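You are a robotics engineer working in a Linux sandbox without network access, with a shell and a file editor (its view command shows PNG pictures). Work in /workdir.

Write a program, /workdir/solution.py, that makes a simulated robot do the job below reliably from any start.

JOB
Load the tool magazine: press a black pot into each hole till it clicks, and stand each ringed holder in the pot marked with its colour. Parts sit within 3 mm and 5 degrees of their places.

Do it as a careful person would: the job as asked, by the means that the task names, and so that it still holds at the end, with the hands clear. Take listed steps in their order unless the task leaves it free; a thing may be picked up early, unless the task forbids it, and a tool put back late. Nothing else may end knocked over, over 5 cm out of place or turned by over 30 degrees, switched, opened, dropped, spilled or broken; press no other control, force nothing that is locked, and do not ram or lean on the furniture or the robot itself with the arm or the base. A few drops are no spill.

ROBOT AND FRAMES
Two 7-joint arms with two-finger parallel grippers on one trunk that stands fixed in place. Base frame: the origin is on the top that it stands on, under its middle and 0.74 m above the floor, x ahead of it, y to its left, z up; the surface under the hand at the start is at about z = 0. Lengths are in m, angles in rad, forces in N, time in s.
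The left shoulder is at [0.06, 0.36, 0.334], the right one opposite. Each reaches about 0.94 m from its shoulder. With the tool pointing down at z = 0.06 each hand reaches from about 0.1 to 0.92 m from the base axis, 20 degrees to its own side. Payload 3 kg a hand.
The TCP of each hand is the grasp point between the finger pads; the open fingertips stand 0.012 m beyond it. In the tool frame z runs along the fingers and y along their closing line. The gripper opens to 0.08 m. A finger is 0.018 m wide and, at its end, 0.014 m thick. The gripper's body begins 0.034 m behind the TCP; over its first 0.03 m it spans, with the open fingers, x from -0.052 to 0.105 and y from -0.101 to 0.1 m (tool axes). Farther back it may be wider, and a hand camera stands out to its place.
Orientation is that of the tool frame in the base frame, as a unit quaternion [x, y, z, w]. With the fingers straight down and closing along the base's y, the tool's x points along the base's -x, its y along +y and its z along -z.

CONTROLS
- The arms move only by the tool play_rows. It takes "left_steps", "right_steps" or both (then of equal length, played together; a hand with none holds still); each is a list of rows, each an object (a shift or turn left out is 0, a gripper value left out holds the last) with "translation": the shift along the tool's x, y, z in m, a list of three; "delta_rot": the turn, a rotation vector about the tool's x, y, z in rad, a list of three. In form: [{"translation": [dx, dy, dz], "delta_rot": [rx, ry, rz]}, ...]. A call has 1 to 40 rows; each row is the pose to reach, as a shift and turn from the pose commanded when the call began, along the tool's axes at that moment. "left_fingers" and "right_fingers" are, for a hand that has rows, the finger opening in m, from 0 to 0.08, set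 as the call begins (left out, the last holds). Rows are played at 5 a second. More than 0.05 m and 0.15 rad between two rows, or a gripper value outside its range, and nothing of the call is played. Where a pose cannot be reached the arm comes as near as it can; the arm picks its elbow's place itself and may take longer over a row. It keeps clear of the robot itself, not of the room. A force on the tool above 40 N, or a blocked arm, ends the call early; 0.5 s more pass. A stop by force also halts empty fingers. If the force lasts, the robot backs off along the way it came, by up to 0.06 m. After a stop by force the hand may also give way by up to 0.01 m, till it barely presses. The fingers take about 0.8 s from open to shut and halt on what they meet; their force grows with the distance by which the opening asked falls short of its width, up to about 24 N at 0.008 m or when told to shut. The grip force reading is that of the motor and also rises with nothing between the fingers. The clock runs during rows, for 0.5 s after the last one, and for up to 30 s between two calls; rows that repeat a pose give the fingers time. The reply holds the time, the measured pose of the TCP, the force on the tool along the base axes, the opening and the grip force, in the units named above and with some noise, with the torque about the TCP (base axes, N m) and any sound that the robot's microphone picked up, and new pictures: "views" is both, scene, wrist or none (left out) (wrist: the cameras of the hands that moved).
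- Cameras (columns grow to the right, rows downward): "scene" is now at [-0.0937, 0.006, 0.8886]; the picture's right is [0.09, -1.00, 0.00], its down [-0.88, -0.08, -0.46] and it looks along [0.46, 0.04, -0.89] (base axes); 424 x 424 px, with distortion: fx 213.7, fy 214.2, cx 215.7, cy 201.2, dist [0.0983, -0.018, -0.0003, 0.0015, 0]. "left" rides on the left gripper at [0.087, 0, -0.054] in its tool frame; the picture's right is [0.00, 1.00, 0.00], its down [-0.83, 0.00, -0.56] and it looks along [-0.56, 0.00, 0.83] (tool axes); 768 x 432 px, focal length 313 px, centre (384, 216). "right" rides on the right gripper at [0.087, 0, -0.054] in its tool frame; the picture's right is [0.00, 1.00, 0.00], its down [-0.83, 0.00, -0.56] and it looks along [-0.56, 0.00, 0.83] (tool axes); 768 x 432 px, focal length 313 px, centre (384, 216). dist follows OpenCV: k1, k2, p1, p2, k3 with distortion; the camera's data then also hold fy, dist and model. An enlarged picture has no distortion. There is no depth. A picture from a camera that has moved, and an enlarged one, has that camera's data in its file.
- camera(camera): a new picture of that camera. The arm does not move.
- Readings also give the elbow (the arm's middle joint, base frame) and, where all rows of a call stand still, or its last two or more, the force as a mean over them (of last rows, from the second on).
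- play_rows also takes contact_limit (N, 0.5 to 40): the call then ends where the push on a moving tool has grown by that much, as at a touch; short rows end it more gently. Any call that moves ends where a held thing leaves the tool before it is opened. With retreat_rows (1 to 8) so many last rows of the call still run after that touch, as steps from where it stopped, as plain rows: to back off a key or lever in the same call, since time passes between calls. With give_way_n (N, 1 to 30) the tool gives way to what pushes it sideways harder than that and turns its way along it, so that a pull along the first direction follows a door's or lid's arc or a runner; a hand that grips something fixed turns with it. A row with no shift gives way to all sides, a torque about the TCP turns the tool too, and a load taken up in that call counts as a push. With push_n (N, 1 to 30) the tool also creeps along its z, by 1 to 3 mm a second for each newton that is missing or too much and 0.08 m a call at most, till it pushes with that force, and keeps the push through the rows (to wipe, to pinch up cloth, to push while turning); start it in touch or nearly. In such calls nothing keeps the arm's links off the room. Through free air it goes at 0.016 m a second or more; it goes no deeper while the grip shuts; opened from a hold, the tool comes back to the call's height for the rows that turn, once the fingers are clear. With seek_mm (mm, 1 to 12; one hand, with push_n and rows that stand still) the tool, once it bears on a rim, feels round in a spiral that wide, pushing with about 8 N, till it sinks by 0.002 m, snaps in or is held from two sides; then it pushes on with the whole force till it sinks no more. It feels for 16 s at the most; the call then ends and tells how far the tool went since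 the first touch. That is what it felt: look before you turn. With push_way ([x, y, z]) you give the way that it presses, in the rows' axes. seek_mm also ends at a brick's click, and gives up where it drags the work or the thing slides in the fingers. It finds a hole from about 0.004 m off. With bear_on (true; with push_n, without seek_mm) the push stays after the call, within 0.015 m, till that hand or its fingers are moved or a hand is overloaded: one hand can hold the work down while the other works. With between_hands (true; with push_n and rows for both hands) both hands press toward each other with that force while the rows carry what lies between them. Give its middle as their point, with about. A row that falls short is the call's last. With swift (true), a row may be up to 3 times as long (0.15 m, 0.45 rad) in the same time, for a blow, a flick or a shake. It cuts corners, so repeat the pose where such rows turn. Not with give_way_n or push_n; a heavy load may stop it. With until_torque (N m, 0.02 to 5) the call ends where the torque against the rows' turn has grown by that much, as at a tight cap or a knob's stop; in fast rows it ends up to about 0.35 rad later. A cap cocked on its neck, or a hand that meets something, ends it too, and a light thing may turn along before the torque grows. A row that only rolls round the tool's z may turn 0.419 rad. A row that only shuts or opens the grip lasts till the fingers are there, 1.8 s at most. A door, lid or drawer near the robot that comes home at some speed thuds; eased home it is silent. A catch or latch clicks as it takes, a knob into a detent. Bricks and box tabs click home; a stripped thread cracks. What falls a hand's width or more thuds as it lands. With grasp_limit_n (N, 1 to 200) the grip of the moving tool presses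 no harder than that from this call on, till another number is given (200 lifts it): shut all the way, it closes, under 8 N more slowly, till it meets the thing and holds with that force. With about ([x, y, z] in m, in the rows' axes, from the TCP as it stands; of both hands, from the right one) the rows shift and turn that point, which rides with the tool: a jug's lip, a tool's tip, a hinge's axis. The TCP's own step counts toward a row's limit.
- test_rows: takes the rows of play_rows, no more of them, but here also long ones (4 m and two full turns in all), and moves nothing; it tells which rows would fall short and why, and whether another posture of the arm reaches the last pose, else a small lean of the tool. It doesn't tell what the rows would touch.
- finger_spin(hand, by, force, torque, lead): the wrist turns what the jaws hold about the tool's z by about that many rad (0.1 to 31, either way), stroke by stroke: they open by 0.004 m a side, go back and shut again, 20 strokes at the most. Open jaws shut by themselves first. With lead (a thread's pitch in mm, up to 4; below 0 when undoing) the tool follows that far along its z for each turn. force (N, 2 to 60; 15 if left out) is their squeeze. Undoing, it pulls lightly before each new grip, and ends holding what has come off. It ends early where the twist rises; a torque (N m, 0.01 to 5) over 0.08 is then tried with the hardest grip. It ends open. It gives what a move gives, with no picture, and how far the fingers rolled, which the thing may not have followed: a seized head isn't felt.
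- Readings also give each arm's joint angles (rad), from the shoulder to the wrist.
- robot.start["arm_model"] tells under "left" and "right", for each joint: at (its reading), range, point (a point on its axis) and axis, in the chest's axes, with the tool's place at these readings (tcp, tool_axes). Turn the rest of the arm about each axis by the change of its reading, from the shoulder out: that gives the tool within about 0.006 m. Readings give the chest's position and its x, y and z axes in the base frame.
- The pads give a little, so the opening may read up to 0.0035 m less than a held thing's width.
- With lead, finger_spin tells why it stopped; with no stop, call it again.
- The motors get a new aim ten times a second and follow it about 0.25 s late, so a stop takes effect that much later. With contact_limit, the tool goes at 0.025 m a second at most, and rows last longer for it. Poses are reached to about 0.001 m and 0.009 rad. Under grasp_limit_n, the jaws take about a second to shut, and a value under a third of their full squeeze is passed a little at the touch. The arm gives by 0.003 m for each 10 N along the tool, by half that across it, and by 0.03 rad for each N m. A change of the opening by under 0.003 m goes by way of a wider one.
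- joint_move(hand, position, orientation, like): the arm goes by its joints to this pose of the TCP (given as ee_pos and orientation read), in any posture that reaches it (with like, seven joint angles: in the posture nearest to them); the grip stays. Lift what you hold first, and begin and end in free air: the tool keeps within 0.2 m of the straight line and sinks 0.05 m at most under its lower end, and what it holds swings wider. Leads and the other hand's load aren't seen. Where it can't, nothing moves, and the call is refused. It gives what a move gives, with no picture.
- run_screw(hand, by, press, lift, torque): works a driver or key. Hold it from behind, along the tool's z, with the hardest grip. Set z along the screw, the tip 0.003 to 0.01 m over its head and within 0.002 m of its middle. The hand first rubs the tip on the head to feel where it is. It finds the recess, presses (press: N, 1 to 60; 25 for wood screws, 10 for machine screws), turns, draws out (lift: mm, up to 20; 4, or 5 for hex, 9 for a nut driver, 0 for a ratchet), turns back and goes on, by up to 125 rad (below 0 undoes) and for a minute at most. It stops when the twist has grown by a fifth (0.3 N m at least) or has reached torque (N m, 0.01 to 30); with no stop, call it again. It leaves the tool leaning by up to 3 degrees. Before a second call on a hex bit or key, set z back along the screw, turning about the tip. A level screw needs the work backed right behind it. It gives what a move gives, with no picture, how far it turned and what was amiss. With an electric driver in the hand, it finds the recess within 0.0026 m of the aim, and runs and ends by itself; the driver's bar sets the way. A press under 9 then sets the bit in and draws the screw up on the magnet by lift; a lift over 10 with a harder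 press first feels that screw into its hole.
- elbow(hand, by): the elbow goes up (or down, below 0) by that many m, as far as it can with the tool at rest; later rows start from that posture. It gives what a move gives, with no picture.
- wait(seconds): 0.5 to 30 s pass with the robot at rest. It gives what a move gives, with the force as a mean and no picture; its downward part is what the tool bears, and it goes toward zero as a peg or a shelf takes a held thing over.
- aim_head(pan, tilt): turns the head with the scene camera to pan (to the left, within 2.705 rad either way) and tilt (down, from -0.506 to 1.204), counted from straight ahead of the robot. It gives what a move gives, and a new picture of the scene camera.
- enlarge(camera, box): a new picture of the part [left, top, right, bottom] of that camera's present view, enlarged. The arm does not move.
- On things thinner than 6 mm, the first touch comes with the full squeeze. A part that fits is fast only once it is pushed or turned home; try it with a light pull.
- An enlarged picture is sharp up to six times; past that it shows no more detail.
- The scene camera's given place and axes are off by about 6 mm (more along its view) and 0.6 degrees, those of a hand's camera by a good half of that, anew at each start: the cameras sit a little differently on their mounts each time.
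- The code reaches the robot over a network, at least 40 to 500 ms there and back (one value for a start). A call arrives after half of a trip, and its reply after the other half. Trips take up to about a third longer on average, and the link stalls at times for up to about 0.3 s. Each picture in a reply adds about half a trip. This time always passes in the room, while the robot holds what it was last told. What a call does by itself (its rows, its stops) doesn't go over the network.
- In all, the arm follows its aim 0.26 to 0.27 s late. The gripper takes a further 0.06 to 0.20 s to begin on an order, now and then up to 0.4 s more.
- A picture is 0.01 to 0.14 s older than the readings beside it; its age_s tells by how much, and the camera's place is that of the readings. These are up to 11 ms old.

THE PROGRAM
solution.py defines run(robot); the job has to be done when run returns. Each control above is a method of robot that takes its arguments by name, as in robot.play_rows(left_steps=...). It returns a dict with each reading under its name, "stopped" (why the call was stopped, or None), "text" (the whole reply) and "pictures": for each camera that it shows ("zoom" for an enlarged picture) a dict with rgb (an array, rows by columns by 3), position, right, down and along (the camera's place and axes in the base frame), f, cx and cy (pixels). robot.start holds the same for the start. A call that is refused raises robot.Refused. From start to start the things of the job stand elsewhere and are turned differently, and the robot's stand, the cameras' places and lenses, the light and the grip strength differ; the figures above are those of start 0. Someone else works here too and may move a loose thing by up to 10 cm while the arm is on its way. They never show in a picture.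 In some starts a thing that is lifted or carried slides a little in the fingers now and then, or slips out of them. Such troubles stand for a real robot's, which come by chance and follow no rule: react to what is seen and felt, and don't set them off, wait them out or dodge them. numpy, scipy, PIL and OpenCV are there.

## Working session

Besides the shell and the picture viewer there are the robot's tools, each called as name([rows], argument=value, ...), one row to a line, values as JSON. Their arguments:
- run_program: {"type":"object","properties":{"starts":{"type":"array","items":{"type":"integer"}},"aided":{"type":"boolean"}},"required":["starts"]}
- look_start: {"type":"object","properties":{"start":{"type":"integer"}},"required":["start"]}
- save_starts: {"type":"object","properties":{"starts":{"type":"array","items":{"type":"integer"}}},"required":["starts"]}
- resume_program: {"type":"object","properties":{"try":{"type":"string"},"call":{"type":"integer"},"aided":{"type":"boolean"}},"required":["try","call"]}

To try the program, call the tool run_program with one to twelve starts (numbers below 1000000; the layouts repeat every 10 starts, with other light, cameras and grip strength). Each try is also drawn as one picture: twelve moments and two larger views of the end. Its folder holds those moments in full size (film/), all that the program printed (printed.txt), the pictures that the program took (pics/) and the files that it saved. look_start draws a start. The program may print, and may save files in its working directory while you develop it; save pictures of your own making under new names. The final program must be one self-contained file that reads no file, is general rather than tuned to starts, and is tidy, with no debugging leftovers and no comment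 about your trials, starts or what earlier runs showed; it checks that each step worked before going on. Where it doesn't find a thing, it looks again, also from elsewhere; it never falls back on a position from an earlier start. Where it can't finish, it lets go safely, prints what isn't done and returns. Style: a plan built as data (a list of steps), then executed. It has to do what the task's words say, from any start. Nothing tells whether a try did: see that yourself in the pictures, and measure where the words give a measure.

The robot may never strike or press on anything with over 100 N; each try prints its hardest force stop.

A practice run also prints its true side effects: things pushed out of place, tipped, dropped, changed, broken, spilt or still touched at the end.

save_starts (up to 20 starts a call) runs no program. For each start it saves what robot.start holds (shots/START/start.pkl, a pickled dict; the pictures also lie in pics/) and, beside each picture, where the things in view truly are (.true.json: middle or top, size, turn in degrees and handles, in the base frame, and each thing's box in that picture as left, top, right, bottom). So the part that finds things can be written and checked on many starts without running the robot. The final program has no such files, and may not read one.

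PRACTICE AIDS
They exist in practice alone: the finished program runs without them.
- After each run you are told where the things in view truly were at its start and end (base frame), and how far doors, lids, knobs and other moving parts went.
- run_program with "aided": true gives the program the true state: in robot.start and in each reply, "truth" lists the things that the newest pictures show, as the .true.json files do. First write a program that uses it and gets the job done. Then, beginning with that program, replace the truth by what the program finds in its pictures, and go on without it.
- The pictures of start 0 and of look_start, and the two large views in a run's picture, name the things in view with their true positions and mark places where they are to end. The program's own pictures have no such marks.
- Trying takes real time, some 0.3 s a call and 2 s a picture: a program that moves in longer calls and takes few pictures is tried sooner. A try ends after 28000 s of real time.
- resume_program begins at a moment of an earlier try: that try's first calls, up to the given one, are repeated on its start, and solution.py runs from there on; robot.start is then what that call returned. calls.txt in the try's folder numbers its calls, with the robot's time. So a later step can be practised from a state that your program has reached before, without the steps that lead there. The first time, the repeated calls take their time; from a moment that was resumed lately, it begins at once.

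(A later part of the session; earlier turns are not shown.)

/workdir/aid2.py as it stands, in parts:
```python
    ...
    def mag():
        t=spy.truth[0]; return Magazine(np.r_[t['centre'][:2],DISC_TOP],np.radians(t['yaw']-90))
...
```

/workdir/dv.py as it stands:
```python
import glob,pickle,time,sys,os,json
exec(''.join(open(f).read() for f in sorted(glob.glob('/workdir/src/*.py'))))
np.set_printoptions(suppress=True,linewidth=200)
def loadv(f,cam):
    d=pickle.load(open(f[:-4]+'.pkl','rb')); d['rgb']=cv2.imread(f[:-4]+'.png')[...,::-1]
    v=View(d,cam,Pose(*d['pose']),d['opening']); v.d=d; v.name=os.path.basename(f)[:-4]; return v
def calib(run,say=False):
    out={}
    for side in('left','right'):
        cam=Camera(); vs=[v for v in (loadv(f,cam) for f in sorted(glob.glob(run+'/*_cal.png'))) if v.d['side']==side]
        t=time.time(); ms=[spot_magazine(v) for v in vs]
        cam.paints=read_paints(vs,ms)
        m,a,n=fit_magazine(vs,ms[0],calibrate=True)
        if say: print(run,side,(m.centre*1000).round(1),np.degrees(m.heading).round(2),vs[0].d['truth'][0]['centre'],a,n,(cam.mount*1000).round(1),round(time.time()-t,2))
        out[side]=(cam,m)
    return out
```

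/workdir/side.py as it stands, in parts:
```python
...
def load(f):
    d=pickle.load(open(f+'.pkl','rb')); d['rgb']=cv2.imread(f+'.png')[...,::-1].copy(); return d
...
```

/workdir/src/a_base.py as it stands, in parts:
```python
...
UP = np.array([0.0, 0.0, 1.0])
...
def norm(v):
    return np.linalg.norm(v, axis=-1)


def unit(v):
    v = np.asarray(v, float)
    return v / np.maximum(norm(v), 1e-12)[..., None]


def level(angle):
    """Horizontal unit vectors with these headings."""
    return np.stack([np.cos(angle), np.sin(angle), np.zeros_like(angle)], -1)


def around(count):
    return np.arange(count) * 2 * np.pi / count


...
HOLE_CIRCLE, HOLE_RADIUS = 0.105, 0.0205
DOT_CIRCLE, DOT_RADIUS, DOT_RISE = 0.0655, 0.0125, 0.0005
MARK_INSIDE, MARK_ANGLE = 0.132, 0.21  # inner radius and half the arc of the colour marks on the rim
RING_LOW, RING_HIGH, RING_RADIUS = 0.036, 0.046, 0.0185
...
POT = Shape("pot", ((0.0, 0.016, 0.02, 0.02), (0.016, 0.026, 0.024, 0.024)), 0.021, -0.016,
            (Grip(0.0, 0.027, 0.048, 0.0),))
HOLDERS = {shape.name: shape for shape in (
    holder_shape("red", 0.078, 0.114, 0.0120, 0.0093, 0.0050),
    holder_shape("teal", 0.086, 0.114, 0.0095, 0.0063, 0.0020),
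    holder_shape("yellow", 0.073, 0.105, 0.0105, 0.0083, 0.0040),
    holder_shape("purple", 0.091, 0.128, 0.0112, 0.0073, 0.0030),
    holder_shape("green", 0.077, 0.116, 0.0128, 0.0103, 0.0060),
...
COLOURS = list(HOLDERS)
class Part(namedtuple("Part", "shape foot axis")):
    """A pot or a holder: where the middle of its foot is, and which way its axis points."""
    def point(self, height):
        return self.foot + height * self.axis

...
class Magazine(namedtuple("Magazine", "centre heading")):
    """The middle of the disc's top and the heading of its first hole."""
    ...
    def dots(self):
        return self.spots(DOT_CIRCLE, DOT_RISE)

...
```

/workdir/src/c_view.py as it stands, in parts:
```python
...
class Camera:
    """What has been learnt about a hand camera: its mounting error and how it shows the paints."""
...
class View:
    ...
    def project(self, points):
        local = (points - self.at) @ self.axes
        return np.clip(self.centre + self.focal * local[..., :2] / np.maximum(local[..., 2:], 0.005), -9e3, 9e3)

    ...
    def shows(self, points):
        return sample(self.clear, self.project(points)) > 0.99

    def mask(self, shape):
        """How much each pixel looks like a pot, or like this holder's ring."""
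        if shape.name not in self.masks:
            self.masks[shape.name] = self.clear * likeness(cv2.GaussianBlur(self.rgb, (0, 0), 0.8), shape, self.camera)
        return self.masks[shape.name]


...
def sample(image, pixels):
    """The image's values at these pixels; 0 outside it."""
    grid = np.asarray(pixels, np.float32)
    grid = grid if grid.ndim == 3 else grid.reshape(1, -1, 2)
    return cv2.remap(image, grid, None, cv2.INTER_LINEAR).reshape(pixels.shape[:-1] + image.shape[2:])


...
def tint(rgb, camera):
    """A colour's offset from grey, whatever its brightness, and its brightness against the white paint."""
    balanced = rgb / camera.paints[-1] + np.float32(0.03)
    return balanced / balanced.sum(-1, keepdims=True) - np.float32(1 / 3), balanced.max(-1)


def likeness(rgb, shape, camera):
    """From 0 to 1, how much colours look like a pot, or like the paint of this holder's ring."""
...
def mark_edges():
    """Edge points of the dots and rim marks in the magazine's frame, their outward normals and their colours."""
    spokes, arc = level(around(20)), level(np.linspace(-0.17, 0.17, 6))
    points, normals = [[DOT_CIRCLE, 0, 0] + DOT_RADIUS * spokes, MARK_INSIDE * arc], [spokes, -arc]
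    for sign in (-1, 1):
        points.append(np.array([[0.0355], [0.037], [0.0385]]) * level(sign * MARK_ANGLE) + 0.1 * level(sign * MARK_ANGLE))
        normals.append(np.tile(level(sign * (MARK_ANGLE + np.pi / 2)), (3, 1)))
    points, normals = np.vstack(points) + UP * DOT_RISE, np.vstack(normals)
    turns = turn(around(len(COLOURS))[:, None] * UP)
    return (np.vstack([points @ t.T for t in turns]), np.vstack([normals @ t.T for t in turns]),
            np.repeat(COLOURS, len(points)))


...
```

run_program(starts=[10,11,12,13,14,15,16,17,18,19], aided=true)

```text
start 10: the program ran to its end; ended at 52 s after 34 calls; force stops 0; side effects: none; picture: runs/009_start10/film.png
truly, at the start (base frame, m): tool magazine middle [0.431, 0.031, 0.025], turned 92.0 degrees; red-ringed holder middle [0.344, 0.319, 0.057], turned 37.0 degrees; teal-ringed holder middle [0.358, 0.49, 0.057], turned -139.0 degrees; yellow-ringed holder middle [0.658, 0.415, 0.053], turned 133.0 degrees; purple-ringed holder middle [0.629, 0.496, 0.064], turned 95.0 degrees; green-ringed holder middle [0.634, 0.25, 0.058], turned 92.0 degrees; orange-ringed holder middle [0.354, 0.218, 0.056], turned 102.0 degrees; blue-ringed holder middle [0.563, 0.32, 0.064], turned 90.0 degrees; pink-ringed holder middle [0.624, 0.329, 0.053], turned -95.0 degrees; white-ringed holder middle [0.203, 0.351, 0.05], turned 16.0 degrees; magazine pot middle [0.628, -0.317, 0.013], turned 88.0 degrees; magazine pot middle [0.563, -0.24, 0.018], turned 90.0 degrees; magazine pot middle [0.425, -0.421, 0.013], turned -29.0 degrees; magazine pot middle [0.328, -0.164, 0.013], turned 170.0 degrees; magazine pot middle [0.495, -0.24, 0.018], turned 90.0 degrees; magazine pot middle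 [0.495, -0.172, 0.018], turned 90.0 degrees
truly, at the end (base frame, m): tool magazine middle [0.431, 0.031, 0.025], turned 92.0 degrees; red-ringed holder middle [0.344, 0.319, 0.057], turned 37.0 degrees; teal-ringed holder middle [0.358, 0.49, 0.057], turned -139.0 degrees; yellow-ringed holder middle [0.658, 0.415, 0.053], turned 133.0 degrees; purple-ringed holder middle [0.629, 0.496, 0.064], turned 95.0 degrees; green-ringed holder middle [0.634, 0.25, 0.058], turned 92.0 degrees; orange-ringed holder middle [0.354, 0.218, 0.056], turned 102.0 degrees; blue-ringed holder middle [0.563, 0.32, 0.064], turned 90.0 degrees; pink-ringed holder middle [0.624, 0.329, 0.053], turned -95.0 degrees; white-ringed holder middle [0.203, 0.351, 0.05], turned 16.0 degrees; magazine pot middle [0.628, -0.317, 0.013], turned 88.0 degrees; magazine pot middle [0.563, -0.24, 0.018], turned 90.0 degrees; magazine pot middle [0.425, -0.421, 0.013], turned -29.0 degrees; magazine pot middle [0.328, -0.164, 0.013], turned 170.0 degrees; magazine pot middle [0.495, -0.24, 0.018], turned 90.0 degrees; magazine pot middle [0.495, -0.172, 0.018], turned 90.0 degrees

start 11: the program ran to its end; ended at 55 s after 34 calls; force stops 0; side effects: none; picture: runs/009_start11/film.png
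truly, at the start (base frame, m): tool magazine middle [0.505, 0.09, 0.025], turned 90.0 degrees; red-ringed holder middle [0.681, 0.368, 0.057], turned 138.0 degrees; teal-ringed holder middle [0.694, 0.036, 0.057], turned 155.0 degrees; yellow-ringed holder middle [0.477, 0.37, 0.059], turned 90.0 degrees; purple-ringed holder middle [0.418, 0.288, 0.064], turned 12.0 degrees; green-ringed holder middle [0.39, 0.365, 0.058], turned 111.0 degrees; orange-ringed holder middle [0.477, 0.438, 0.062], turned 90.0 degrees; blue-ringed holder middle [0.373, 0.435, 0.058], turned 109.0 degrees; pink-ringed holder middle [0.688, 0.222, 0.051], turned -130.0 degrees; white-ringed holder middle [0.639, 0.551, 0.05], turned 165.0 degrees; magazine pot middle [0.688, -0.223, 0.013], turned -152.0 degrees; magazine pot middle [0.714, -0.11, 0.013], turned -151.0 degrees; magazine pot middle [0.613, -0.122, 0.018], turned 90.0 degrees; magazine pot middle [0.624, -0.384, 0.013], turned 50.0 degrees; magazine pot middle [0.328, -0.261, 0.013], turned -107.0 degrees; magazine pot middle [0.495, -0.384, 0.013], turned -170.0 degrees
truly, at the end (base frame, m): tool magazine middle [0.505, 0.09, 0.025], turned 90.0 degrees; red-ringed holder middle [0.681, 0.368, 0.057], turned 138.0 degrees; teal-ringed holder middle [0.694, 0.036, 0.057], turned 155.0 degrees; yellow-ringed holder middle [0.477, 0.37, 0.059], turned 90.0 degrees; purple-ringed holder middle [0.418, 0.288, 0.064], turned 12.0 degrees; green-ringed holder middle [0.39, 0.365, 0.058], turned 111.0 degrees; orange-ringed holder middle [0.477, 0.438, 0.062], turned 90.0 degrees; blue-ringed holder middle [0.373, 0.435, 0.058], turned 109.0 degrees; pink-ringed holder middle [0.688, 0.222, 0.051], turned -130.0 degrees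; white-ringed holder middle [0.639, 0.551, 0.05], turned 165.0 degrees; magazine pot middle [0.688, -0.223, 0.013], turned -152.0 degrees; magazine pot middle [0.714, -0.11, 0.013], turned -151.0 degrees; magazine pot middle [0.613, -0.122, 0.018], turned 90.0 degrees; magazine pot middle [0.624, -0.384, 0.013], turned 50.0 degrees; magazine pot middle [0.328, -0.261, 0.013], turned -107.0 degrees; magazine pot middle [0.495, -0.384, 0.013], turned -170.0 degrees

start 12: the program ran to its end; ended at 65 s after 34 calls; force stops 0; side effects: none; picture: runs/009_start12/film.png
truly, at the start (base frame, m): tool magazine middle [0.495, 0.094, 0.025], turned 88.0 degrees; red-ringed holder middle [0.623, 0.557, 0.057], turned 175.0 degrees; teal-ringed holder middle [0.692, 0.286, 0.057], turned -36.0 degrees; yellow-ringed holder middle [0.339, 0.412, 0.053], turned 140.0 degrees; purple-ringed holder middle [0.556, 0.524, 0.064], turned -25.0 degrees; green-ringed holder middle [0.684, 0.206, 0.058], turned 11.0 degrees; orange-ringed holder middle [0.477, 0.438, 0.062], turned 90.0 degrees; blue-ringed holder middle [0.697, 0.415, 0.058], turned -22.0 degrees; pink-ringed holder middle [0.448, 0.529, 0.051], turned -176.0 degrees; white-ringed holder middle [0.361, 0.339, 0.05], turned 42.0 degrees; magazine pot middle [0.613, -0.258, 0.018], turned 90.0 degrees; magazine pot middle [0.687, -0.149, 0.013], turned -67.0 degrees; magazine pot middle [0.613, -0.122, 0.018], turned 90.0 degrees; magazine pot middle [0.545, -0.258, 0.018], turned 90.0 degrees; magazine pot middle [0.391, -0.125, 0.013], turned -170.0 degrees; magazine pot middle [0.545, -0.122, 0.018], turned 90.0 degrees
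truly, at the end (base frame, m): tool magazine middle [0.495, 0.094, 0.025], turned 88.0 degrees; red-ringed holder middle [0.623, 0.557, 0.057], turned 175.0 degrees; teal-ringed holder middle [0.692, 0.286, 0.057], turned -36.0 degrees; yellow-ringed holder middle [0.339, 0.412, 0.053], turned 140.0 degrees; purple-ringed holder middle [0.556, 0.524, 0.064], turned -25.0 degrees; green-ringed holder middle [0.684, 0.206, 0.058], turned 11.0 degrees; orange-ringed holder middle [0.477, 0.438, 0.062], turned 90.0 degrees; blue-ringed holder middle [0.697, 0.415, 0.058], turned -22.0 degrees; pink-ringed holder middle [0.448, 0.529, 0.051], turned -176.0 degrees; white-ringed holder middle [0.361, 0.339, 0.05], turned 42.0 degrees; magazine pot middle [0.613, -0.258, 0.018], turned 90.0 degrees; magazine pot middle [0.687, -0.149, 0.013], turned -67.0 degrees; magazine pot middle [0.613, -0.122, 0.018], turned 90.0 degrees; magazine pot middle [0.545, -0.258, 0.018], turned 90.0 degrees; magazine pot middle [0.391, -0.125, 0.013], turned -170.0 degrees; magazine pot middle [0.545, -0.122, 0.018], turned 90.0 degrees

start 13: the program ran to its end; ended at 55 s after 34 calls; force stops 0; side effects: none; picture: runs/009_start13/film.png
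truly, at the start (base frame, m): tool magazine middle [0.505, 0.09, 0.025], turned 90.0 degrees; red-ringed holder middle [0.601, 0.585, 0.02], turned 177.0 degrees; teal-ringed holder middle [0.683, 0.213, 0.057], turned -95.0 degrees; yellow-ringed holder middle [0.286, 0.358, 0.053], turned 76.0 degrees; purple-ringed holder middle [0.693, 0.462, 0.064], turned -147.0 degrees; green-ringed holder middle [0.695, 0.141, 0.058], turned 178.0 degrees; orange-ringed holder middle [0.477, 0.438, 0.062], turned 90.0 degrees; blue-ringed holder middle [0.69, 0.387, 0.058], turned -30.0 degrees; pink-ringed holder middle [0.372, 0.267, 0.051], turned 90.0 degrees; white-ringed holder middle [0.347, 0.497, 0.05], turned 177.0 degrees; magazine pot middle [0.509, -0.36, 0.013], turned 97.0 degrees; magazine pot middle [0.613, -0.19, 0.018], turned 90.0 degrees; magazine pot middle [0.698, -0.064, 0.013], turned -119.0 degrees; magazine pot middle [0.545, -0.258, 0.018], turned 90.0 degrees; magazine pot middle [0.372, -0.126, 0.013], turned -84.0 degrees; magazine pot middle [0.649, -0.345, 0.013], turned -165.0 degrees
truly, at the end (base frame, m): tool magazine middle [0.505, 0.09, 0.025], turned 90.0 degrees; red-ringed holder middle [0.601, 0.585, 0.02], turned 177.0 degrees; teal-ringed holder middle [0.683, 0.213, 0.057], turned -95.0 degrees; yellow-ringed holder middle [0.286, 0.358, 0.053], turned 76.0 degrees; purple-ringed holder middle [0.693, 0.462, 0.064], turned -147.0 degrees; green-ringed holder middle [0.695, 0.141, 0.058], turned 178.0 degrees; orange-ringed holder middle [0.477, 0.438, 0.062], turned 90.0 degrees; blue-ringed holder middle [0.69, 0.387, 0.058], turned -30.0 degrees; pink-ringed holder middle [0.372, 0.267, 0.051], turned 90.0 degrees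; white-ringed holder middle [0.347, 0.497, 0.05], turned 177.0 degrees; magazine pot middle [0.509, -0.36, 0.013], turned 97.0 degrees; magazine pot middle [0.613, -0.19, 0.018], turned 90.0 degrees; magazine pot middle [0.698, -0.064, 0.013], turned -119.0 degrees; magazine pot middle [0.545, -0.258, 0.018], turned 90.0 degrees; magazine pot middle [0.372, -0.126, 0.013], turned -84.0 degrees; magazine pot middle [0.649, -0.345, 0.013], turned -165.0 degrees

start 14: the program ran to its end; ended at 53 s after 34 calls; force stops 0; side effects: none; picture: runs/009_start14/film.png
truly, at the start (base frame, m): tool magazine middle [0.491, 0.09, 0.025], turned 85.0 degrees; red-ringed holder middle [0.545, 0.438, 0.063], turned 90.0 degrees; teal-ringed holder middle [0.71, 0.075, 0.057], turned 137.0 degrees; yellow-ringed holder middle [0.383, 0.424, 0.053], turned 39.0 degrees; purple-ringed holder middle [0.546, 0.537, 0.064], turned -166.0 degrees; green-ringed holder middle [0.355, 0.531, 0.058], turned 62.0 degrees; orange-ringed holder middle [0.477, 0.438, 0.062], turned 90.0 degrees; blue-ringed holder middle [0.681, 0.335, 0.058], turned 79.0 degrees; pink-ringed holder middle [0.352, 0.294, 0.051], turned -127.0 degrees; white-ringed holder middle [0.674, 0.502, 0.05], turned -157.0 degrees; magazine pot middle [0.562, -0.394, 0.013], turned 15.0 degrees; magazine pot middle [0.613, -0.19, 0.018], turned 90.0 degrees; magazine pot middle [0.687, -0.189, 0.013], turned -115.0 degrees; magazine pot middle [0.545, -0.258, 0.018], turned 90.0 degrees; magazine pot middle [0.649, -0.339, 0.013], turned 21.0 degrees; magazine pot middle [0.545, -0.122, 0.018], turned 90.0 degrees
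truly, at the end (base frame, m): tool magazine middle [0.491, 0.09, 0.025], turned 85.0 degrees; red-ringed holder middle [0.545, 0.438, 0.063], turned 90.0 degrees; teal-ringed holder middle [0.71, 0.075, 0.057], turned 137.0 degrees; yellow-ringed holder middle [0.383, 0.424, 0.053], turned 39.0 degrees; purple-ringed holder middle [0.546, 0.537, 0.064], turned -166.0 degrees; green-ringed holder middle [0.355, 0.531, 0.058], turned 62.0 degrees; orange-ringed holder middle [0.477, 0.438, 0.062], turned 90.0 degrees; blue-ringed holder middle [0.681, 0.335, 0.058], turned 79.0 degrees; pink-ringed holder middle [0.352, 0.294, 0.051], turned -127.0 degrees; white-ringed holder middle [0.674, 0.502, 0.05], turned -157.0 degrees; magazine pot middle [0.562, -0.394, 0.013], turned 15.0 degrees; magazine pot middle [0.613, -0.19, 0.018], turned 90.0 degrees; magazine pot middle [0.687, -0.189, 0.013], turned -115.0 degrees; magazine pot middle [0.545, -0.258, 0.018], turned 90.0 degrees; magazine pot middle [0.649, -0.339, 0.013], turned 21.0 degrees; magazine pot middle [0.545, -0.122, 0.018], turned 90.0 degrees

start 15: the program ran to its end; ended at 65 s after 34 calls; force stops 0; side effects: none; picture: runs/009_start15/film.png
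truly, at the start (base frame, m): tool magazine middle [0.487, 0.089, 0.025], turned 92.0 degrees; red-ringed holder middle [0.615, 0.554, 0.057], turned -90.0 degrees; teal-ringed holder middle [0.613, 0.302, 0.063], turned 90.0 degrees; yellow-ringed holder middle [0.679, 0.51, 0.053], turned 30.0 degrees; purple-ringed holder middle [0.382, 0.507, 0.064], turned 39.0 degrees; green-ringed holder middle [0.692, 0.26, 0.058], turned -125.0 degrees; orange-ringed holder middle [0.278, 0.336, 0.056], turned 61.0 degrees; blue-ringed holder middle [0.554, 0.566, 0.058], turned 101.0 degrees; pink-ringed holder middle [0.37, 0.284, 0.051], turned -62.0 degrees; white-ringed holder middle [0.688, 0.387, 0.05], turned -128.0 degrees; magazine pot middle [0.613, -0.258, 0.018], turned 90.0 degrees; magazine pot middle [0.68, -0.127, 0.013], turned -146.0 degrees; magazine pot middle [0.694, -0.207, 0.013], turned 113.0 degrees; magazine pot middle [0.703, -0.284, 0.013], turned 165.0 degrees; magazine pot middle [0.35, -0.249, 0.013], turned -82.0 degrees; magazine pot middle [0.362, -0.149, 0.013], turned -142.0 degrees
truly, at the end (base frame, m): tool magazine middle [0.487, 0.089, 0.025], turned 92.0 degrees; red-ringed holder middle [0.615, 0.554, 0.057], turned -90.0 degrees; teal-ringed holder middle [0.613, 0.302, 0.063], turned 90.0 degrees; yellow-ringed holder middle [0.679, 0.51, 0.053], turned 30.0 degrees; purple-ringed holder middle [0.382, 0.507, 0.064], turned 39.0 degrees; green-ringed holder middle [0.692, 0.26, 0.058], turned -125.0 degrees; orange-ringed holder middle [0.278, 0.336, 0.056], turned 61.0 degrees; blue-ringed holder middle [0.554, 0.566, 0.058], turned 101.0 degrees; pink-ringed holder middle [0.37, 0.284, 0.051], turned -62.0 degrees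; white-ringed holder middle [0.688, 0.387, 0.05], turned -128.0 degrees; magazine pot middle [0.613, -0.258, 0.018], turned 90.0 degrees; magazine pot middle [0.68, -0.127, 0.013], turned -146.0 degrees; magazine pot middle [0.694, -0.207, 0.013], turned 113.0 degrees; magazine pot middle [0.703, -0.284, 0.013], turned 165.0 degrees; magazine pot middle [0.35, -0.249, 0.013], turned -82.0 degrees; magazine pot middle [0.362, -0.149, 0.013], turned -142.0 degrees

start 16: the program ran to its end; ended at 57 s after 34 calls; force stops 0; side effects: none; picture: runs/009_start16/film.png
truly, at the start (base frame, m): tool magazine middle [0.495, 0.08, 0.025], turned 90.0 degrees; red-ringed holder middle [0.284, 0.365, 0.057], turned -7.0 degrees; teal-ringed holder middle [0.613, 0.302, 0.063], turned 90.0 degrees; yellow-ringed holder middle [0.351, 0.381, 0.019], turned -105.0 degrees; purple-ringed holder middle [0.691, 0.286, 0.064], turned -61.0 degrees; green-ringed holder middle [0.6, 0.503, 0.058], turned -138.0 degrees; orange-ringed holder middle [0.362, 0.339, 0.056], turned -26.0 degrees; blue-ringed holder middle [0.519, 0.525, 0.058], turned -28.0 degrees; pink-ringed holder middle [0.682, 0.145, 0.051], turned -174.0 degrees; white-ringed holder middle [0.687, 0.493, 0.05], turned -106.0 degrees; magazine pot middle [0.686, -0.163, 0.013], turned 69.0 degrees; magazine pot middle [0.613, -0.19, 0.018], turned 90.0 degrees; magazine pot middle [0.691, -0.018, 0.013], turned 90.0 degrees; magazine pot middle [0.709, -0.302, 0.013], turned 93.0 degrees; magazine pot middle [0.381, -0.25, 0.013], turned 151.0 degrees; magazine pot middle [0.545, -0.122, 0.018], turned 90.0 degrees
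truly, at the end (base frame, m): tool magazine middle [0.495, 0.08, 0.025], turned 90.0 degrees; red-ringed holder middle [0.284, 0.365, 0.057], turned -7.0 degrees; teal-ringed holder middle [0.613, 0.302, 0.063], turned 90.0 degrees; yellow-ringed holder middle [0.351, 0.381, 0.019], turned -105.0 degrees; purple-ringed holder middle [0.691, 0.286, 0.064], turned -61.0 degrees; green-ringed holder middle [0.6, 0.503, 0.058], turned -138.0 degrees; orange-ringed holder middle [0.362, 0.339, 0.056], turned -26.0 degrees; blue-ringed holder middle [0.519, 0.525, 0.058], turned -28.0 degrees; pink-ringed holder middle [0.682, 0.145, 0.051], turned -174.0 degrees; white-ringed holder middle [0.687, 0.493, 0.05], turned -106.0 degrees; magazine pot middle [0.686, -0.163, 0.013], turned 69.0 degrees; magazine pot middle [0.613, -0.19, 0.018], turned 90.0 degrees; magazine pot middle [0.691, -0.018, 0.013], turned 90.0 degrees; magazine pot middle [0.709, -0.302, 0.013], turned 93.0 degrees; magazine pot middle [0.381, -0.25, 0.013], turned 151.0 degrees; magazine pot middle [0.545, -0.122, 0.018], turned 90.0 degrees

start 17: the program ran to its end; ended at 72 s after 34 calls; force stops 0; side effects: none; picture: runs/009_start17/film.png
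truly, at the start (base frame, m): tool magazine middle [0.502, 0.094, 0.025], turned 88.0 degrees; red-ringed holder middle [0.545, 0.37, 0.063], turned -61.0 degrees; teal-ringed holder middle [0.314, 0.406, 0.057], turned 142.0 degrees; yellow-ringed holder middle [0.594, 0.59, 0.053], turned -88.0 degrees; purple-ringed holder middle [0.688, 0.284, 0.064], turned -179.0 degrees; green-ringed holder middle [0.678, 0.349, 0.058], turned 170.0 degrees; orange-ringed holder middle [0.477, 0.438, 0.062], turned 90.0 degrees; blue-ringed holder middle [0.327, 0.512, 0.058], turned -79.0 degrees; pink-ringed holder middle [0.389, 0.317, 0.051], turned -53.0 degrees; white-ringed holder middle [0.655, 0.508, 0.05], turned -103.0 degrees; magazine pot middle [0.47, -0.373, 0.013], turned 98.0 degrees; magazine pot middle [0.575, -0.363, 0.013], turned -55.0 degrees; magazine pot middle [0.477, -0.19, 0.018], turned 87.0 degrees; magazine pot middle [0.545, -0.258, 0.018], turned 90.0 degrees; magazine pot middle [0.687, -0.191, 0.013], turned -65.0 degrees; magazine pot middle [0.705, -0.079, 0.013], turned 160.0 degrees
truly, at the end (base frame, m): tool magazine middle [0.502, 0.094, 0.025], turned 88.0 degrees; red-ringed holder middle [0.545, 0.37, 0.063], turned -61.0 degrees; teal-ringed holder middle [0.314, 0.406, 0.057], turned 142.0 degrees; yellow-ringed holder middle [0.594, 0.59, 0.053], turned -88.0 degrees; purple-ringed holder middle [0.688, 0.284, 0.064], turned -179.0 degrees; green-ringed holder middle [0.678, 0.349, 0.058], turned 170.0 degrees; orange-ringed holder middle [0.477, 0.438, 0.062], turned 90.0 degrees; blue-ringed holder middle [0.327, 0.512, 0.058], turned -79.0 degrees; pink-ringed holder middle [0.389, 0.317, 0.051], turned -53.0 degrees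; white-ringed holder middle [0.655, 0.508, 0.05], turned -103.0 degrees; magazine pot middle [0.47, -0.373, 0.013], turned 98.0 degrees; magazine pot middle [0.575, -0.363, 0.013], turned -55.0 degrees; magazine pot middle [0.477, -0.19, 0.018], turned 87.0 degrees; magazine pot middle [0.545, -0.258, 0.018], turned 90.0 degrees; magazine pot middle [0.687, -0.191, 0.013], turned -65.0 degrees; magazine pot middle [0.705, -0.079, 0.013], turned 160.0 degrees

start 18: the program ran to its end; ended at 63 s after 34 calls; force stops 0; side effects: none; picture: runs/009_start18/film.png
truly, at the start (base frame, m): tool magazine middle [0.505, 0.09, 0.025], turned 90.0 degrees; red-ringed holder middle [0.545, 0.438, 0.063], turned 90.0 degrees; teal-ringed holder middle [0.465, 0.521, 0.057], turned 24.0 degrees; yellow-ringed holder middle [0.626, 0.559, 0.053], turned 9.0 degrees; purple-ringed holder middle [0.37, 0.372, 0.064], turned 63.0 degrees; green-ringed holder middle [0.69, 0.074, 0.058], turned -55.0 degrees; orange-ringed holder middle [0.556, 0.515, 0.056], turned -158.0 degrees; blue-ringed holder middle [0.347, 0.299, 0.058], turned 42.0 degrees; pink-ringed holder middle [0.477, 0.302, 0.057], turned 90.0 degrees; white-ringed holder middle [0.684, 0.283, 0.05], turned -99.0 degrees; magazine pot middle [0.583, -0.34, 0.013], turned -4.0 degrees; magazine pot middle [0.389, -0.102, 0.013], turned -170.0 degrees; magazine pot middle [0.664, -0.33, 0.013], turned -32.0 degrees; magazine pot middle [0.675, -0.13, 0.013], turned -52.0 degrees; magazine pot middle [0.545, -0.19, 0.018], turned 90.0 degrees; magazine pot middle [0.363, -0.236, 0.013], turned 69.0 degrees
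truly, at the end (base frame, m): tool magazine middle [0.505, 0.09, 0.025], turned 90.0 degrees; red-ringed holder middle [0.545, 0.438, 0.063], turned 90.0 degrees; teal-ringed holder middle [0.465, 0.521, 0.057], turned 24.0 degrees; yellow-ringed holder middle [0.626, 0.559, 0.053], turned 9.0 degrees; purple-ringed holder middle [0.37, 0.372, 0.064], turned 63.0 degrees; green-ringed holder middle [0.69, 0.074, 0.058], turned -55.0 degrees; orange-ringed holder middle [0.556, 0.515, 0.056], turned -158.0 degrees; blue-ringed holder middle [0.347, 0.299, 0.058], turned 42.0 degrees; pink-ringed holder middle [0.477, 0.302, 0.057], turned 90.0 degrees; white-ringed holder middle [0.684, 0.283, 0.05], turned -99.0 degrees; magazine pot middle [0.583, -0.34, 0.013], turned -4.0 degrees; magazine pot middle [0.389, -0.102, 0.013], turned -170.0 degrees; magazine pot middle [0.664, -0.33, 0.013], turned -32.0 degrees; magazine pot middle [0.675, -0.13, 0.013], turned -52.0 degrees; magazine pot middle [0.545, -0.19, 0.018], turned 90.0 degrees; magazine pot middle [0.363, -0.236, 0.013], turned 69.0 degrees

start 19: the program ran to its end; ended at 51 s after 34 calls; force stops 0; side effects: none; picture: runs/009_start19/film.png
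truly, at the start (base frame, m): tool magazine middle [0.505, 0.09, 0.025], turned 90.0 degrees; red-ringed holder middle [0.391, 0.312, 0.057], turned 67.0 degrees; teal-ringed holder middle [0.556, 0.539, 0.057], turned 4.0 degrees; yellow-ringed holder middle [0.642, 0.534, 0.053], turned 86.0 degrees; purple-ringed holder middle [0.696, 0.335, 0.064], turned -91.0 degrees; green-ringed holder middle [0.389, 0.53, 0.058], turned -173.0 degrees; orange-ringed holder middle [0.477, 0.438, 0.062], turned 90.0 degrees; blue-ringed holder middle [0.613, 0.37, 0.064], turned 90.0 degrees; pink-ringed holder middle [0.477, 0.302, 0.057], turned 90.0 degrees; white-ringed holder middle [0.331, 0.404, 0.05], turned 171.0 degrees; magazine pot middle [0.715, 0.029, 0.013], turned 156.0 degrees; magazine pot middle [0.613, -0.19, 0.018], turned 90.0 degrees; magazine pot middle [0.621, -0.36, 0.013], turned -169.0 degrees; magazine pot middle [0.691, -0.23, 0.013], turned 14.0 degrees; magazine pot middle [0.545, -0.19, 0.018], turned 90.0 degrees; magazine pot middle [0.686, -0.158, 0.013], turned 3.0 degrees
truly, at the end (base frame, m): tool magazine middle [0.505, 0.09, 0.025], turned 90.0 degrees; red-ringed holder middle [0.391, 0.312, 0.057], turned 67.0 degrees; teal-ringed holder middle [0.556, 0.539, 0.057], turned 4.0 degrees; yellow-ringed holder middle [0.642, 0.534, 0.053], turned 86.0 degrees; purple-ringed holder middle [0.696, 0.335, 0.064], turned -91.0 degrees; green-ringed holder middle [0.389, 0.53, 0.058], turned -173.0 degrees; orange-ringed holder middle [0.477, 0.438, 0.062], turned 90.0 degrees; blue-ringed holder middle [0.613, 0.37, 0.064], turned 90.0 degrees; pink-ringed holder middle [0.477, 0.302, 0.057], turned 90.0 degrees; white-ringed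 holder middle [0.331, 0.404, 0.05], turned 171.0 degrees; magazine pot middle [0.715, 0.029, 0.013], turned 156.0 degrees; magazine pot middle [0.613, -0.19, 0.018], turned 90.0 degrees; magazine pot middle [0.621, -0.36, 0.013], turned -169.0 degrees; magazine pot middle [0.691, -0.23, 0.013], turned 14.0 degrees; magazine pot middle [0.545, -0.19, 0.018], turned 90.0 degrees; magazine pot middle [0.686, -0.158, 0.013], turned 3.0 degrees
```

```bash
cd /workdir && sed -i 's/DOT_CIRCLE, DOT_RADIUS, DOT_RISE = 0.0655, 0.0125, 0.0005/DOT_CIRCLE, DOT_RADIUS, DOT_RISE = 0.066, 0.0125, 0.0005/' src/a_base.py && python3 - <<'E'
s=open('/workdir/src/c_view.py').read()
s=s.replace("points.append(np.array([[0.0355], [0.037], [0.0385]]) * level(sign * MARK_ANGLE) + 0.1 * level(sign * MARK_ANGLE))","points.append(np.outer(MARK_INSIDE + np.array([0.0035, 0.005, 0.0065]), level(sign * MARK_ANGLE)))")
open('/workdir/src/c_view.py','w').write(s)
E
cat >> dv.py <<'E'
def ccalib(run):
    f=run+'/calib.pk'
    if not os.path.exists(f):
        C=calib(run); pickle.dump({s:(c.mount,c.paints,tuple(m)) for s,(c,m) in C.items()},open(f,'wb'))
    out={}
    for s,(a,b,m) in pickle.load(open(f,'rb')).items():
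        c=Camera(); c.mount,c.paints=a,b; out[s]=(c,Magazine(*m))
    return out
def views_of(run,pat):
    C=ccalib(run); out=[]
    for f in sorted(glob.glob(f'{run}/*{pat}*.png')):
        if not os.path.exists(f[:-4]+'.pkl'): continue
        side=pickle.load(open(f[:-4]+'.pkl','rb'))['side']; v=loadv(f,C[side][0]); v.mag=C[side][1]; v.side=side; out.append(v)
    return out
def tparts(truth):
    out=[]
    for t in truth[1:]:
        sh=POT if 'pot' in t['name'] else HOLDERS[t['name'].split('-')[0]]
        out.append((Part(sh,np.array(t['centre'])-UP*t['size'][2]/2,UP),t))
    return out
E
cat > t2.py <<'E'
from dv import *
R={c:[] for c in COLOURS}; P=[]
for run in sorted(glob.glob('runs/009*')):
    C=ccalib(run); t=None
    for v in views_of(run,'survey'):
        for p,t in tparts(v.d['truth']):
            if t['tilt']>3: continue
            ray=unit(p.middle-v.at)
            if p.shape is POT:
                pts=p.point(.026)+.0205*level(around(16))
                if v.shows(pts).all():
                    h,l=tint(np.median(sample(v.rgb,v.project(pts)),0),v.camera)
                    hb,lb=tint(np.median(sample(v.rgb,v.project(p.point(.026)+.013*level(around(16)))),0),v.camera)
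                    dp=v.mag.centre+.122*level(around(9)+v.mag.heading+.35); dp=dp[v.shows(dp)]
                    ld=tint(np.median(sample(v.rgb,v.project(dp)),0),v.camera)[1] if len(dp)>2 else np.nan
                    P.append([norm(h),l,lb,ld])
            else:
                near=unit(-ray*[1,1,0]); a=np.arctan2(near[1],near[0])
                pts=p.point(RING_HIGH)+.0158*level(a+np.linspace(-1.6,1.6,9))
                if v.shows(pts).all():
                    c=np.median(sample(v.rgb,v.project(pts)),0); h,l=tint(c,v.camera); ph,pl=tint(v.camera.paints[COLOURS.index(p.shape.name)],v.camera)
                    s=h@ph/max(ph@ph,1e-9); R[p.shape.name].append([s,norm(h-s*ph)/(0.03+max(s,0)*norm(ph)),norm(h),l/pl,likeness(c,p.shape,v.camera)])
    print(run,[(C[s][1].centre*1000-np.array(v.d['truth'][0]['centre'])*1000).round(1) for s in C],[C[s][0].paints[-1].round() for s in C])
for c in R: print(c,len(R[c]),np.percentile(R[c],[3,10,50,90,97],axis=0).T.round(2).tolist())
print(np.nanpercentile(P,[1,10,50,90,99],axis=0).T.round(3))
E
python3 t2.py
```

```text
runs/009_start10 [array([-0.6, -0.1, 18.4]), array([ 0.4, -0.1, 19.8])] [array([255., 255., 253.], dtype=float32), array([237., 233., 229.], dtype=float32)]
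runs/009_start11 [array([-0.2,  0.3, 19.3]), array([-1. , -0.9, 19.2])] [array([255., 255., 254.], dtype=float32), array([255., 255., 255.], dtype=float32)]
runs/009_start12 [array([-0.9, -0.9, 18.7]), array([ 0.1, -1.7, 19.1])] [array([250., 253., 254.], dtype=float32), array([255., 255., 255.], dtype=float32)]
runs/009_start13 [array([-0.2, -0.1, 19.3]), array([ 0.7,  0.1, 20.3])] [array([243., 239., 236.], dtype=float32), array([235., 231., 232.], dtype=float32)]
runs/009_start14 [array([ 0.8,  0.1, 18.1]), array([-0.8,  0.1, 18.4])] [array([230., 237., 240.], dtype=float32), array([223., 221., 213.], dtype=float32)]
runs/009_start15 [array([-0.3, -0.1, 20.1]), array([-0.2, -1.2, 19.2])] [array([242., 240., 231.], dtype=float32), array([214., 208., 200.], dtype=float32)]
runs/009_start16 [array([-0.6,  0.4, 18.8]), array([-1.1, -0.7, 19.7])] [array([255., 255., 255.], dtype=float32), array([216., 223., 224.], dtype=float32)]
runs/009_start17 [array([-0.2,  0.2, 18.4]), array([-1. ,  0.8, 19.5])] [array([254., 254., 254.], dtype=float32), array([222., 228., 227.], dtype=float32)]
runs/009_start18 [array([-0.4,  0.2, 19.1]), array([ 0.6, -0. , 19.4])] [array([255., 248., 236.], dtype=float32), array([255., 255., 255.], dtype=float32)]
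runs/009_start19 [array([-0.4, -0.1, 19.1]), array([-0.4, -1.5, 19.5])] [array([250., 244., 240.], dtype=float32), array([254., 250., 240.], dtype=float32)]
red 21 [[0.74, 0.8, 0.96, 1.17, 1.23], [0.0, 0.0, 0.0, 0.01, 0.02], [0.26, 0.27, 0.34, 0.4, 0.45], [0.73, 0.8, 0.88, 0.97, 0.99], [0.92, 1.0, 1.0, 1.0, 1.0]]
teal 24 [[0.87, 0.93, 1.03, 1.08, 1.15], [0.0, 0.0, 0.01, 0.02, 0.03], [0.15, 0.15, 0.18, 0.19, 0.2], [0.81, 0.83, 0.92, 1.01, 1.06], [1.0, 1.0, 1.0, 1.0, 1.0]]
yellow 18 [[0.91, 1.05, 1.18, 1.45, 1.56], [0.0, 0.01, 0.02, 0.08, 0.09], [0.2, 0.22, 0.27, 0.3, 0.31], [0.86, 0.87, 0.96, 1.0, 1.0], [1.0, 1.0, 1.0, 1.0, 1.0]]
purple 24 [[0.73, 0.79, 1.0, 1.15, 1.24], [0.0, 0.0, 0.03, 0.07, 0.09], [0.13, 0.14, 0.18, 0.2, 0.24], [0.71, 0.76, 0.84, 0.95, 0.99], [0.91, 1.0, 1.0, 1.0, 1.0]]
green 26 [[0.68, 0.73, 1.0, 1.2, 1.23], [0.0, 0.01, 0.03, 0.05, 0.08], [0.18, 0.19, 0.25, 0.3, 0.33], [0.72, 0.76, 0.87, 0.98, 1.01], [0.63, 0.85, 1.0, 1.0, 1.0]]
orange 22 [[0.76, 0.77, 0.86, 0.94, 0.98], [0.0, 0.01, 0.02, 0.07, 0.11], [0.24, 0.26, 0.28, 0.33, 0.34], [0.89, 0.91, 0.98, 1.0, 1.03], [1.0, 1.0, 1.0, 1.0, 1.0]]
blue 26 [[0.68, 0.76, 0.9, 1.02, 1.15], [0.0, 0.0, 0.02, 0.07, 0.08], [0.19, 0.22, 0.27, 0.32, 0.34], [0.79, 0.82, 0.93, 1.0, 1.03], [0.66, 0.97, 1.0, 1.0, 1.0]]
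pink 18 [[0.96, 1.04, 1.18, 1.5, 1.78], [0.0, 0.01, 0.04, 0.08, 0.09], [0.04, 0.06, 0.08, 0.09, 0.1], [0.87, 0.9, 0.96, 1.0, 1.01], [1.0, 1.0, 1.0, 1.0, 1.0]]
white 21 [[0.0, 0.0, 0.0, 0.0, 0.0], [0.03, 0.06, 0.19, 0.4, 0.66], [0.0, 0.0, 0.01, 0.01, 0.02], [0.88, 0.9, 0.97, 1.02, 1.05], [1.0, 1.0, 1.0, 1.0, 1.0]]
[[0.002 0.004 0.01  0.021 0.033]
 [0.161 0.217 0.315 0.435 0.557]
 [0.036 0.043 0.067 0.155 0.329]
 [0.375 0.415 0.483 0.551 0.582]]
```

```bash
cd /workdir && cat > t3.py <<'E'
from dv import *
rows=[]
for run,k,sh in[('runs/009_start11',6,POT),('runs/009_start12',7,POT),('runs/009_start18',5,POT),('runs/009_start11',2,HOLDERS['white'])]:
    v=views_of(run,'survey')[k]
    rows.append(np.hstack([v.rgb[...,::-1],np.repeat(v.mask(sh)[...,None],3,2)*255]))
cv2.imwrite('v/m1.png',np.vstack(rows))
E
python3 t3.py
```

```text
[ WARN:0@0.774] global loadsave.cpp:1063 imwrite_ Unsupported depth image for selected encoder is fallbacked to CV_8U.
```

View /workdir/v/m1.png

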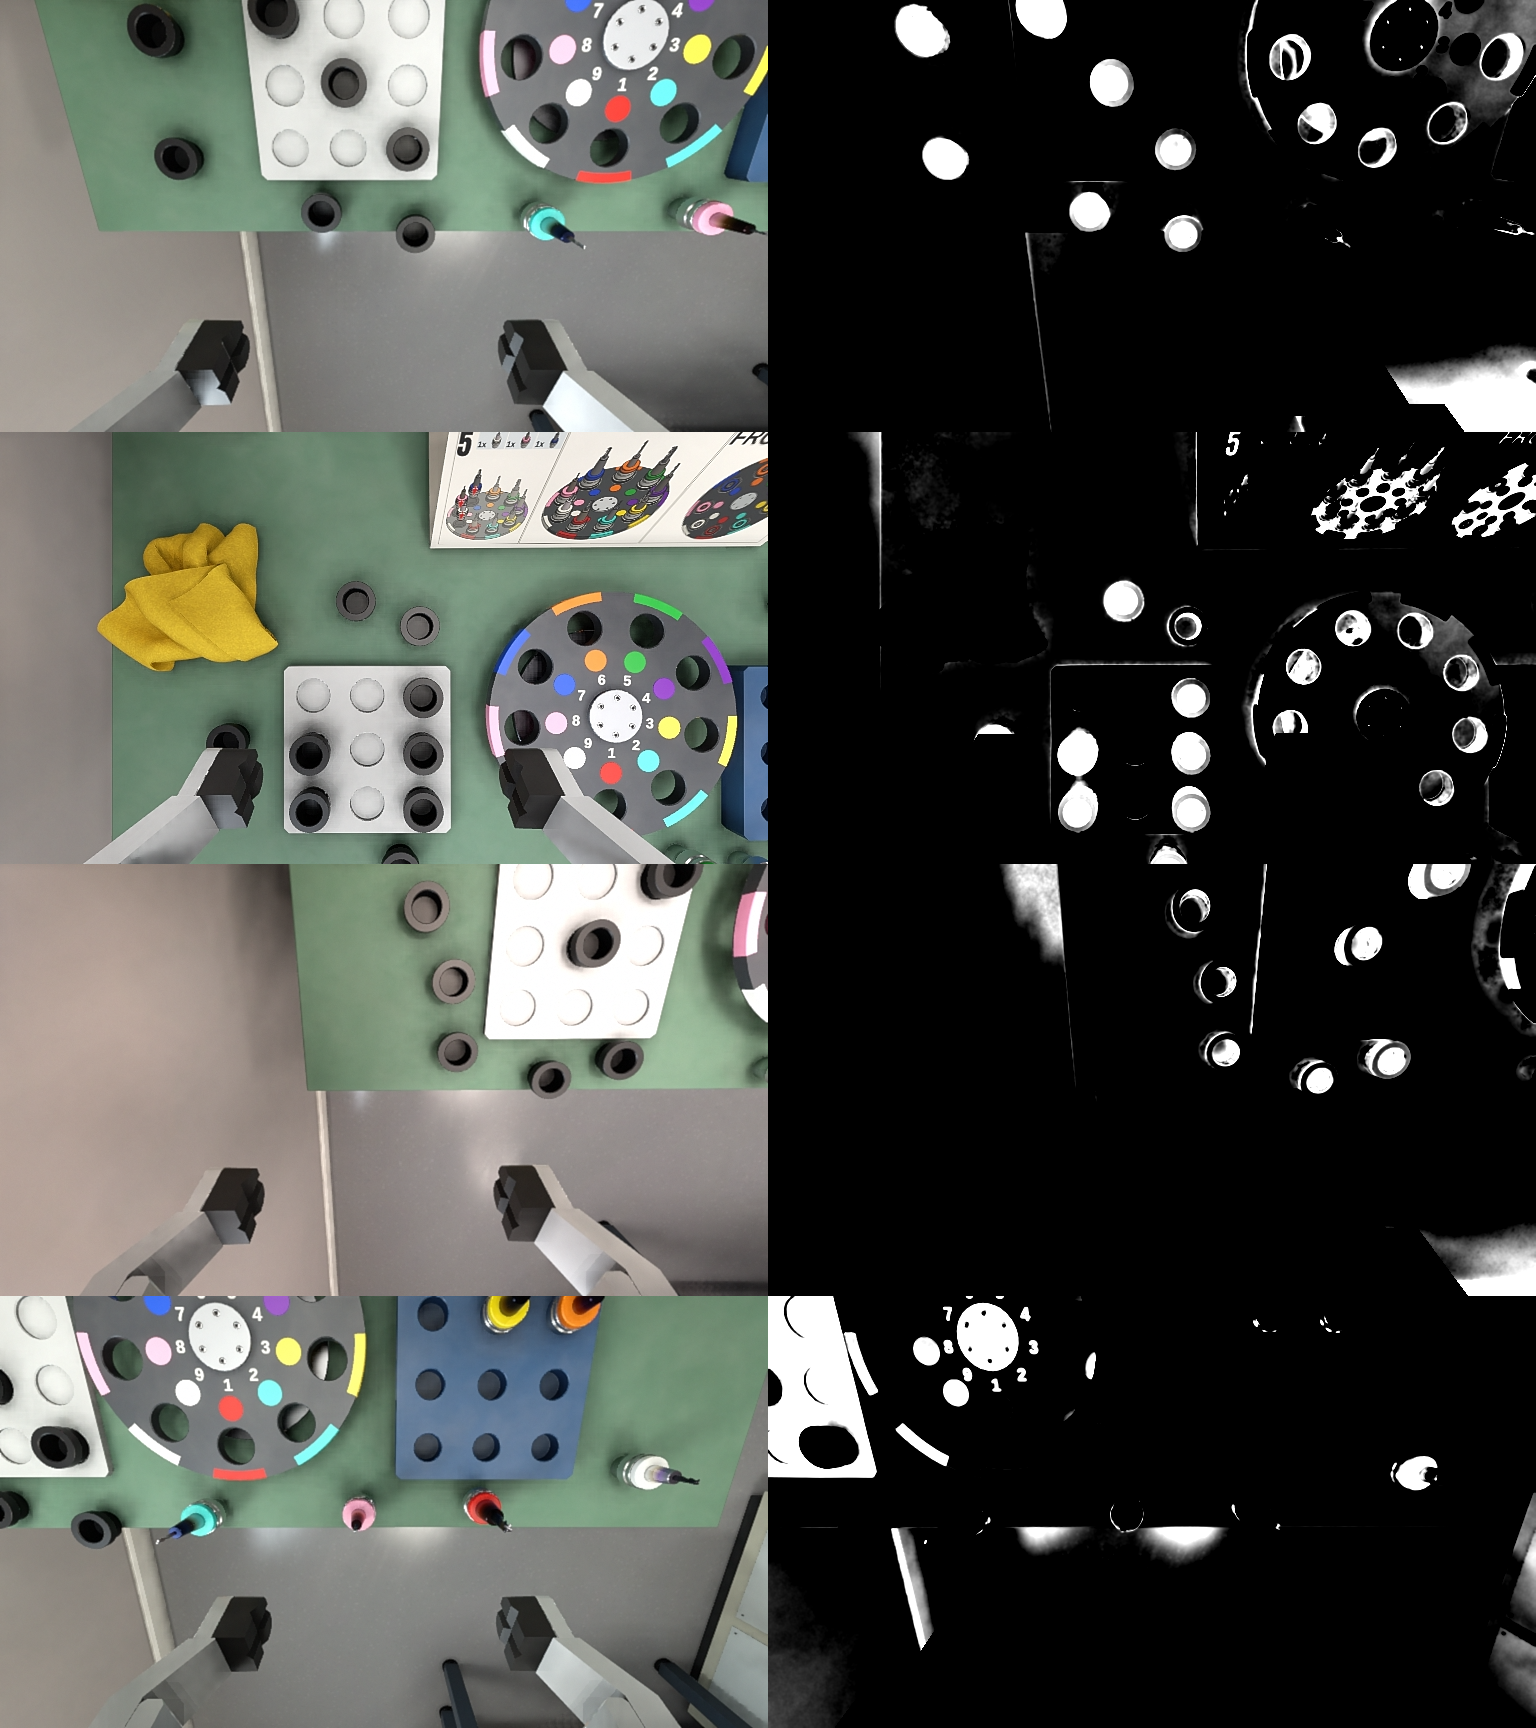

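```bash
cd /workdir && cat > t3.py <<'E'
from dv import *
for run in sorted(glob.glob('runs/009*')):
    V=views_of(run,'cal')
    for s in('left','right'):
        vs=[v for v in V if v.side==s]; m=vs[0].mag; P=vs[0].camera.paints
        pts=np.vstack([m.centre+r*level(around(9)+m.heading+.35) for r in(.08,.1,.125)])
        d=np.vstack([sample(v.rgb,v.project(pts[v.shows(pts)])) for v in vs]).mean(0)
        print(d.round(),(d/d.mean()).round(3),P[-1].round(),((d/d.mean())/(P[-1]/P[-1].mean())).round(3),P[3].round(),P[4].round(),(P[-1].mean()/np.r_[P[3,2],P[4,1]].mean()).round(2), [int(np.median(sample(v.rgb,v.project(m.dots()[4]+.005*level(around(8))))[:,1])) for v in vs])
E
python3 t3.py
```

```text
[100.  95.  94.] [1.037 0.982 0.981] [255. 255. 253.] [1.035 0.979 0.985] [139.  71. 172.] [ 71. 179.  74.] 1.45 [198, 188, 160, 171]
[80. 79. 82.] [0.993 0.988 1.019] [237. 233. 229.] [0.976 0.988 1.037] [111.  50. 153.] [ 41. 147.  52.] 1.55 [171, 126, 149, 143]
[106. 109. 108.] [0.987 1.007 1.006] [255. 255. 254.] [0.986 1.006 1.008] [152.  83. 197.] [ 68. 191.  80.] 1.31 [221, 192, 191, 174]
[117. 120. 122.] [0.982 1.001 1.017] [255. 255. 255.] [0.982 1.001 1.017] [158.  79. 215.] [ 64. 210.  83.] 1.2 [247, 199, 195, 221]
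[106. 109. 115.] [0.96  0.993 1.047] [250. 253. 254.] [0.969 0.99  1.04 ] [156.  91. 209.] [ 83. 198.  99.] 1.24 [213, 198, 201, 176]
[117. 118. 122.] [0.982 0.989 1.029] [255. 255. 255.] [0.982 0.99  1.029] [162.  81. 214.] [ 67. 211.  86.] 1.2 [234, 192, 183, 228]
[92. 90. 93.] [1.005 0.982 1.013] [243. 239. 236.] [0.99  0.984 1.027] [135.  70. 170.] [ 60. 162.  69.] 1.44 [189, 167, 156, 144]
[91. 89. 95.] [0.991 0.976 1.033] [235. 231. 232.] [0.981 0.984 1.035] [124.  57. 171.] [ 47. 159.  61.] 1.41 [216, 128, 144, 172]
[77. 81. 87.] [0.942 0.991 1.067] [230. 237. 240.] [0.964 0.988 1.046] [109.  61. 161.] [ 49. 156.  66.] 1.49 [161, 169, 152, 137]
[74. 75. 77.] [0.981 1.    1.018] [223. 221. 213.] [0.965 0.99  1.047] [108.  46. 152.] [ 36. 148.  50.] 1.46 [172, 125, 139, 156]
[85. 85. 85.] [1.    0.999 1.001] [242. 240. 231.] [0.983 0.988 1.03 ] [121.  70. 156.] [ 67. 163.  72.] 1.49 [173, 174, 152, 152]
[75. 73. 74.] [1.012 0.993 0.995] [214. 208. 200.] [0.979 0.99  1.033] [109.  46. 145.] [ 38. 139.  47.] 1.46 [163, 120, 126, 149]
[95. 96. 99.] [0.979 0.993 1.028] [255. 255. 255.] [0.978 0.993 1.028] [138.  78. 185.] [ 71. 180.  81.] 1.4 [206, 192, 166, 169]
[73. 78. 82.] [0.941 1.001 1.058] [216. 223. 224.] [0.963 0.992 1.044] [107.  51. 159.] [ 36. 147.  52.] 1.44 [186, 122, 133, 160]
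[ 98.  99. 103.] [0.982 0.989 1.029] [254. 254. 254.] [0.982 0.988 1.031] [140.  76. 186.] [ 66. 182.  78.] 1.38 [197, 184, 178, 172]
[84. 88. 92.] [0.958 0.999 1.044] [222. 228. 227.] [0.973 0.989 1.038] [114.  54. 166.] [ 46. 156.  61.] 1.4 [195, 139, 144, 166]
[114. 101.  97.] [1.096 0.969 0.935] [255. 248. 236.] [1.061 0.962 0.974] [159.  83. 173.] [ 90. 185.  81.] 1.38 [197, 190, 167, 179]
[124. 118. 119.] [1.026 0.982 0.992] [255. 255. 255.] [1.026 0.982 0.992] [175.  82. 220.] [ 72. 215.  83.] 1.17 [252, 173, 186, 242]
[104.  98.  98.] [1.042 0.98  0.978] [250. 244. 240.] [1.02  0.983 0.997] [143.  81. 170.] [ 84. 176.  84.] 1.41 [181, 198, 171, 166]
[100.  97.  97.] [1.016 0.991 0.993] [254. 250. 240.] [0.991 0.983 1.026] [139.  64. 181.] [ 55. 180.  66.] 1.38 [209, 160, 153, 197]
```

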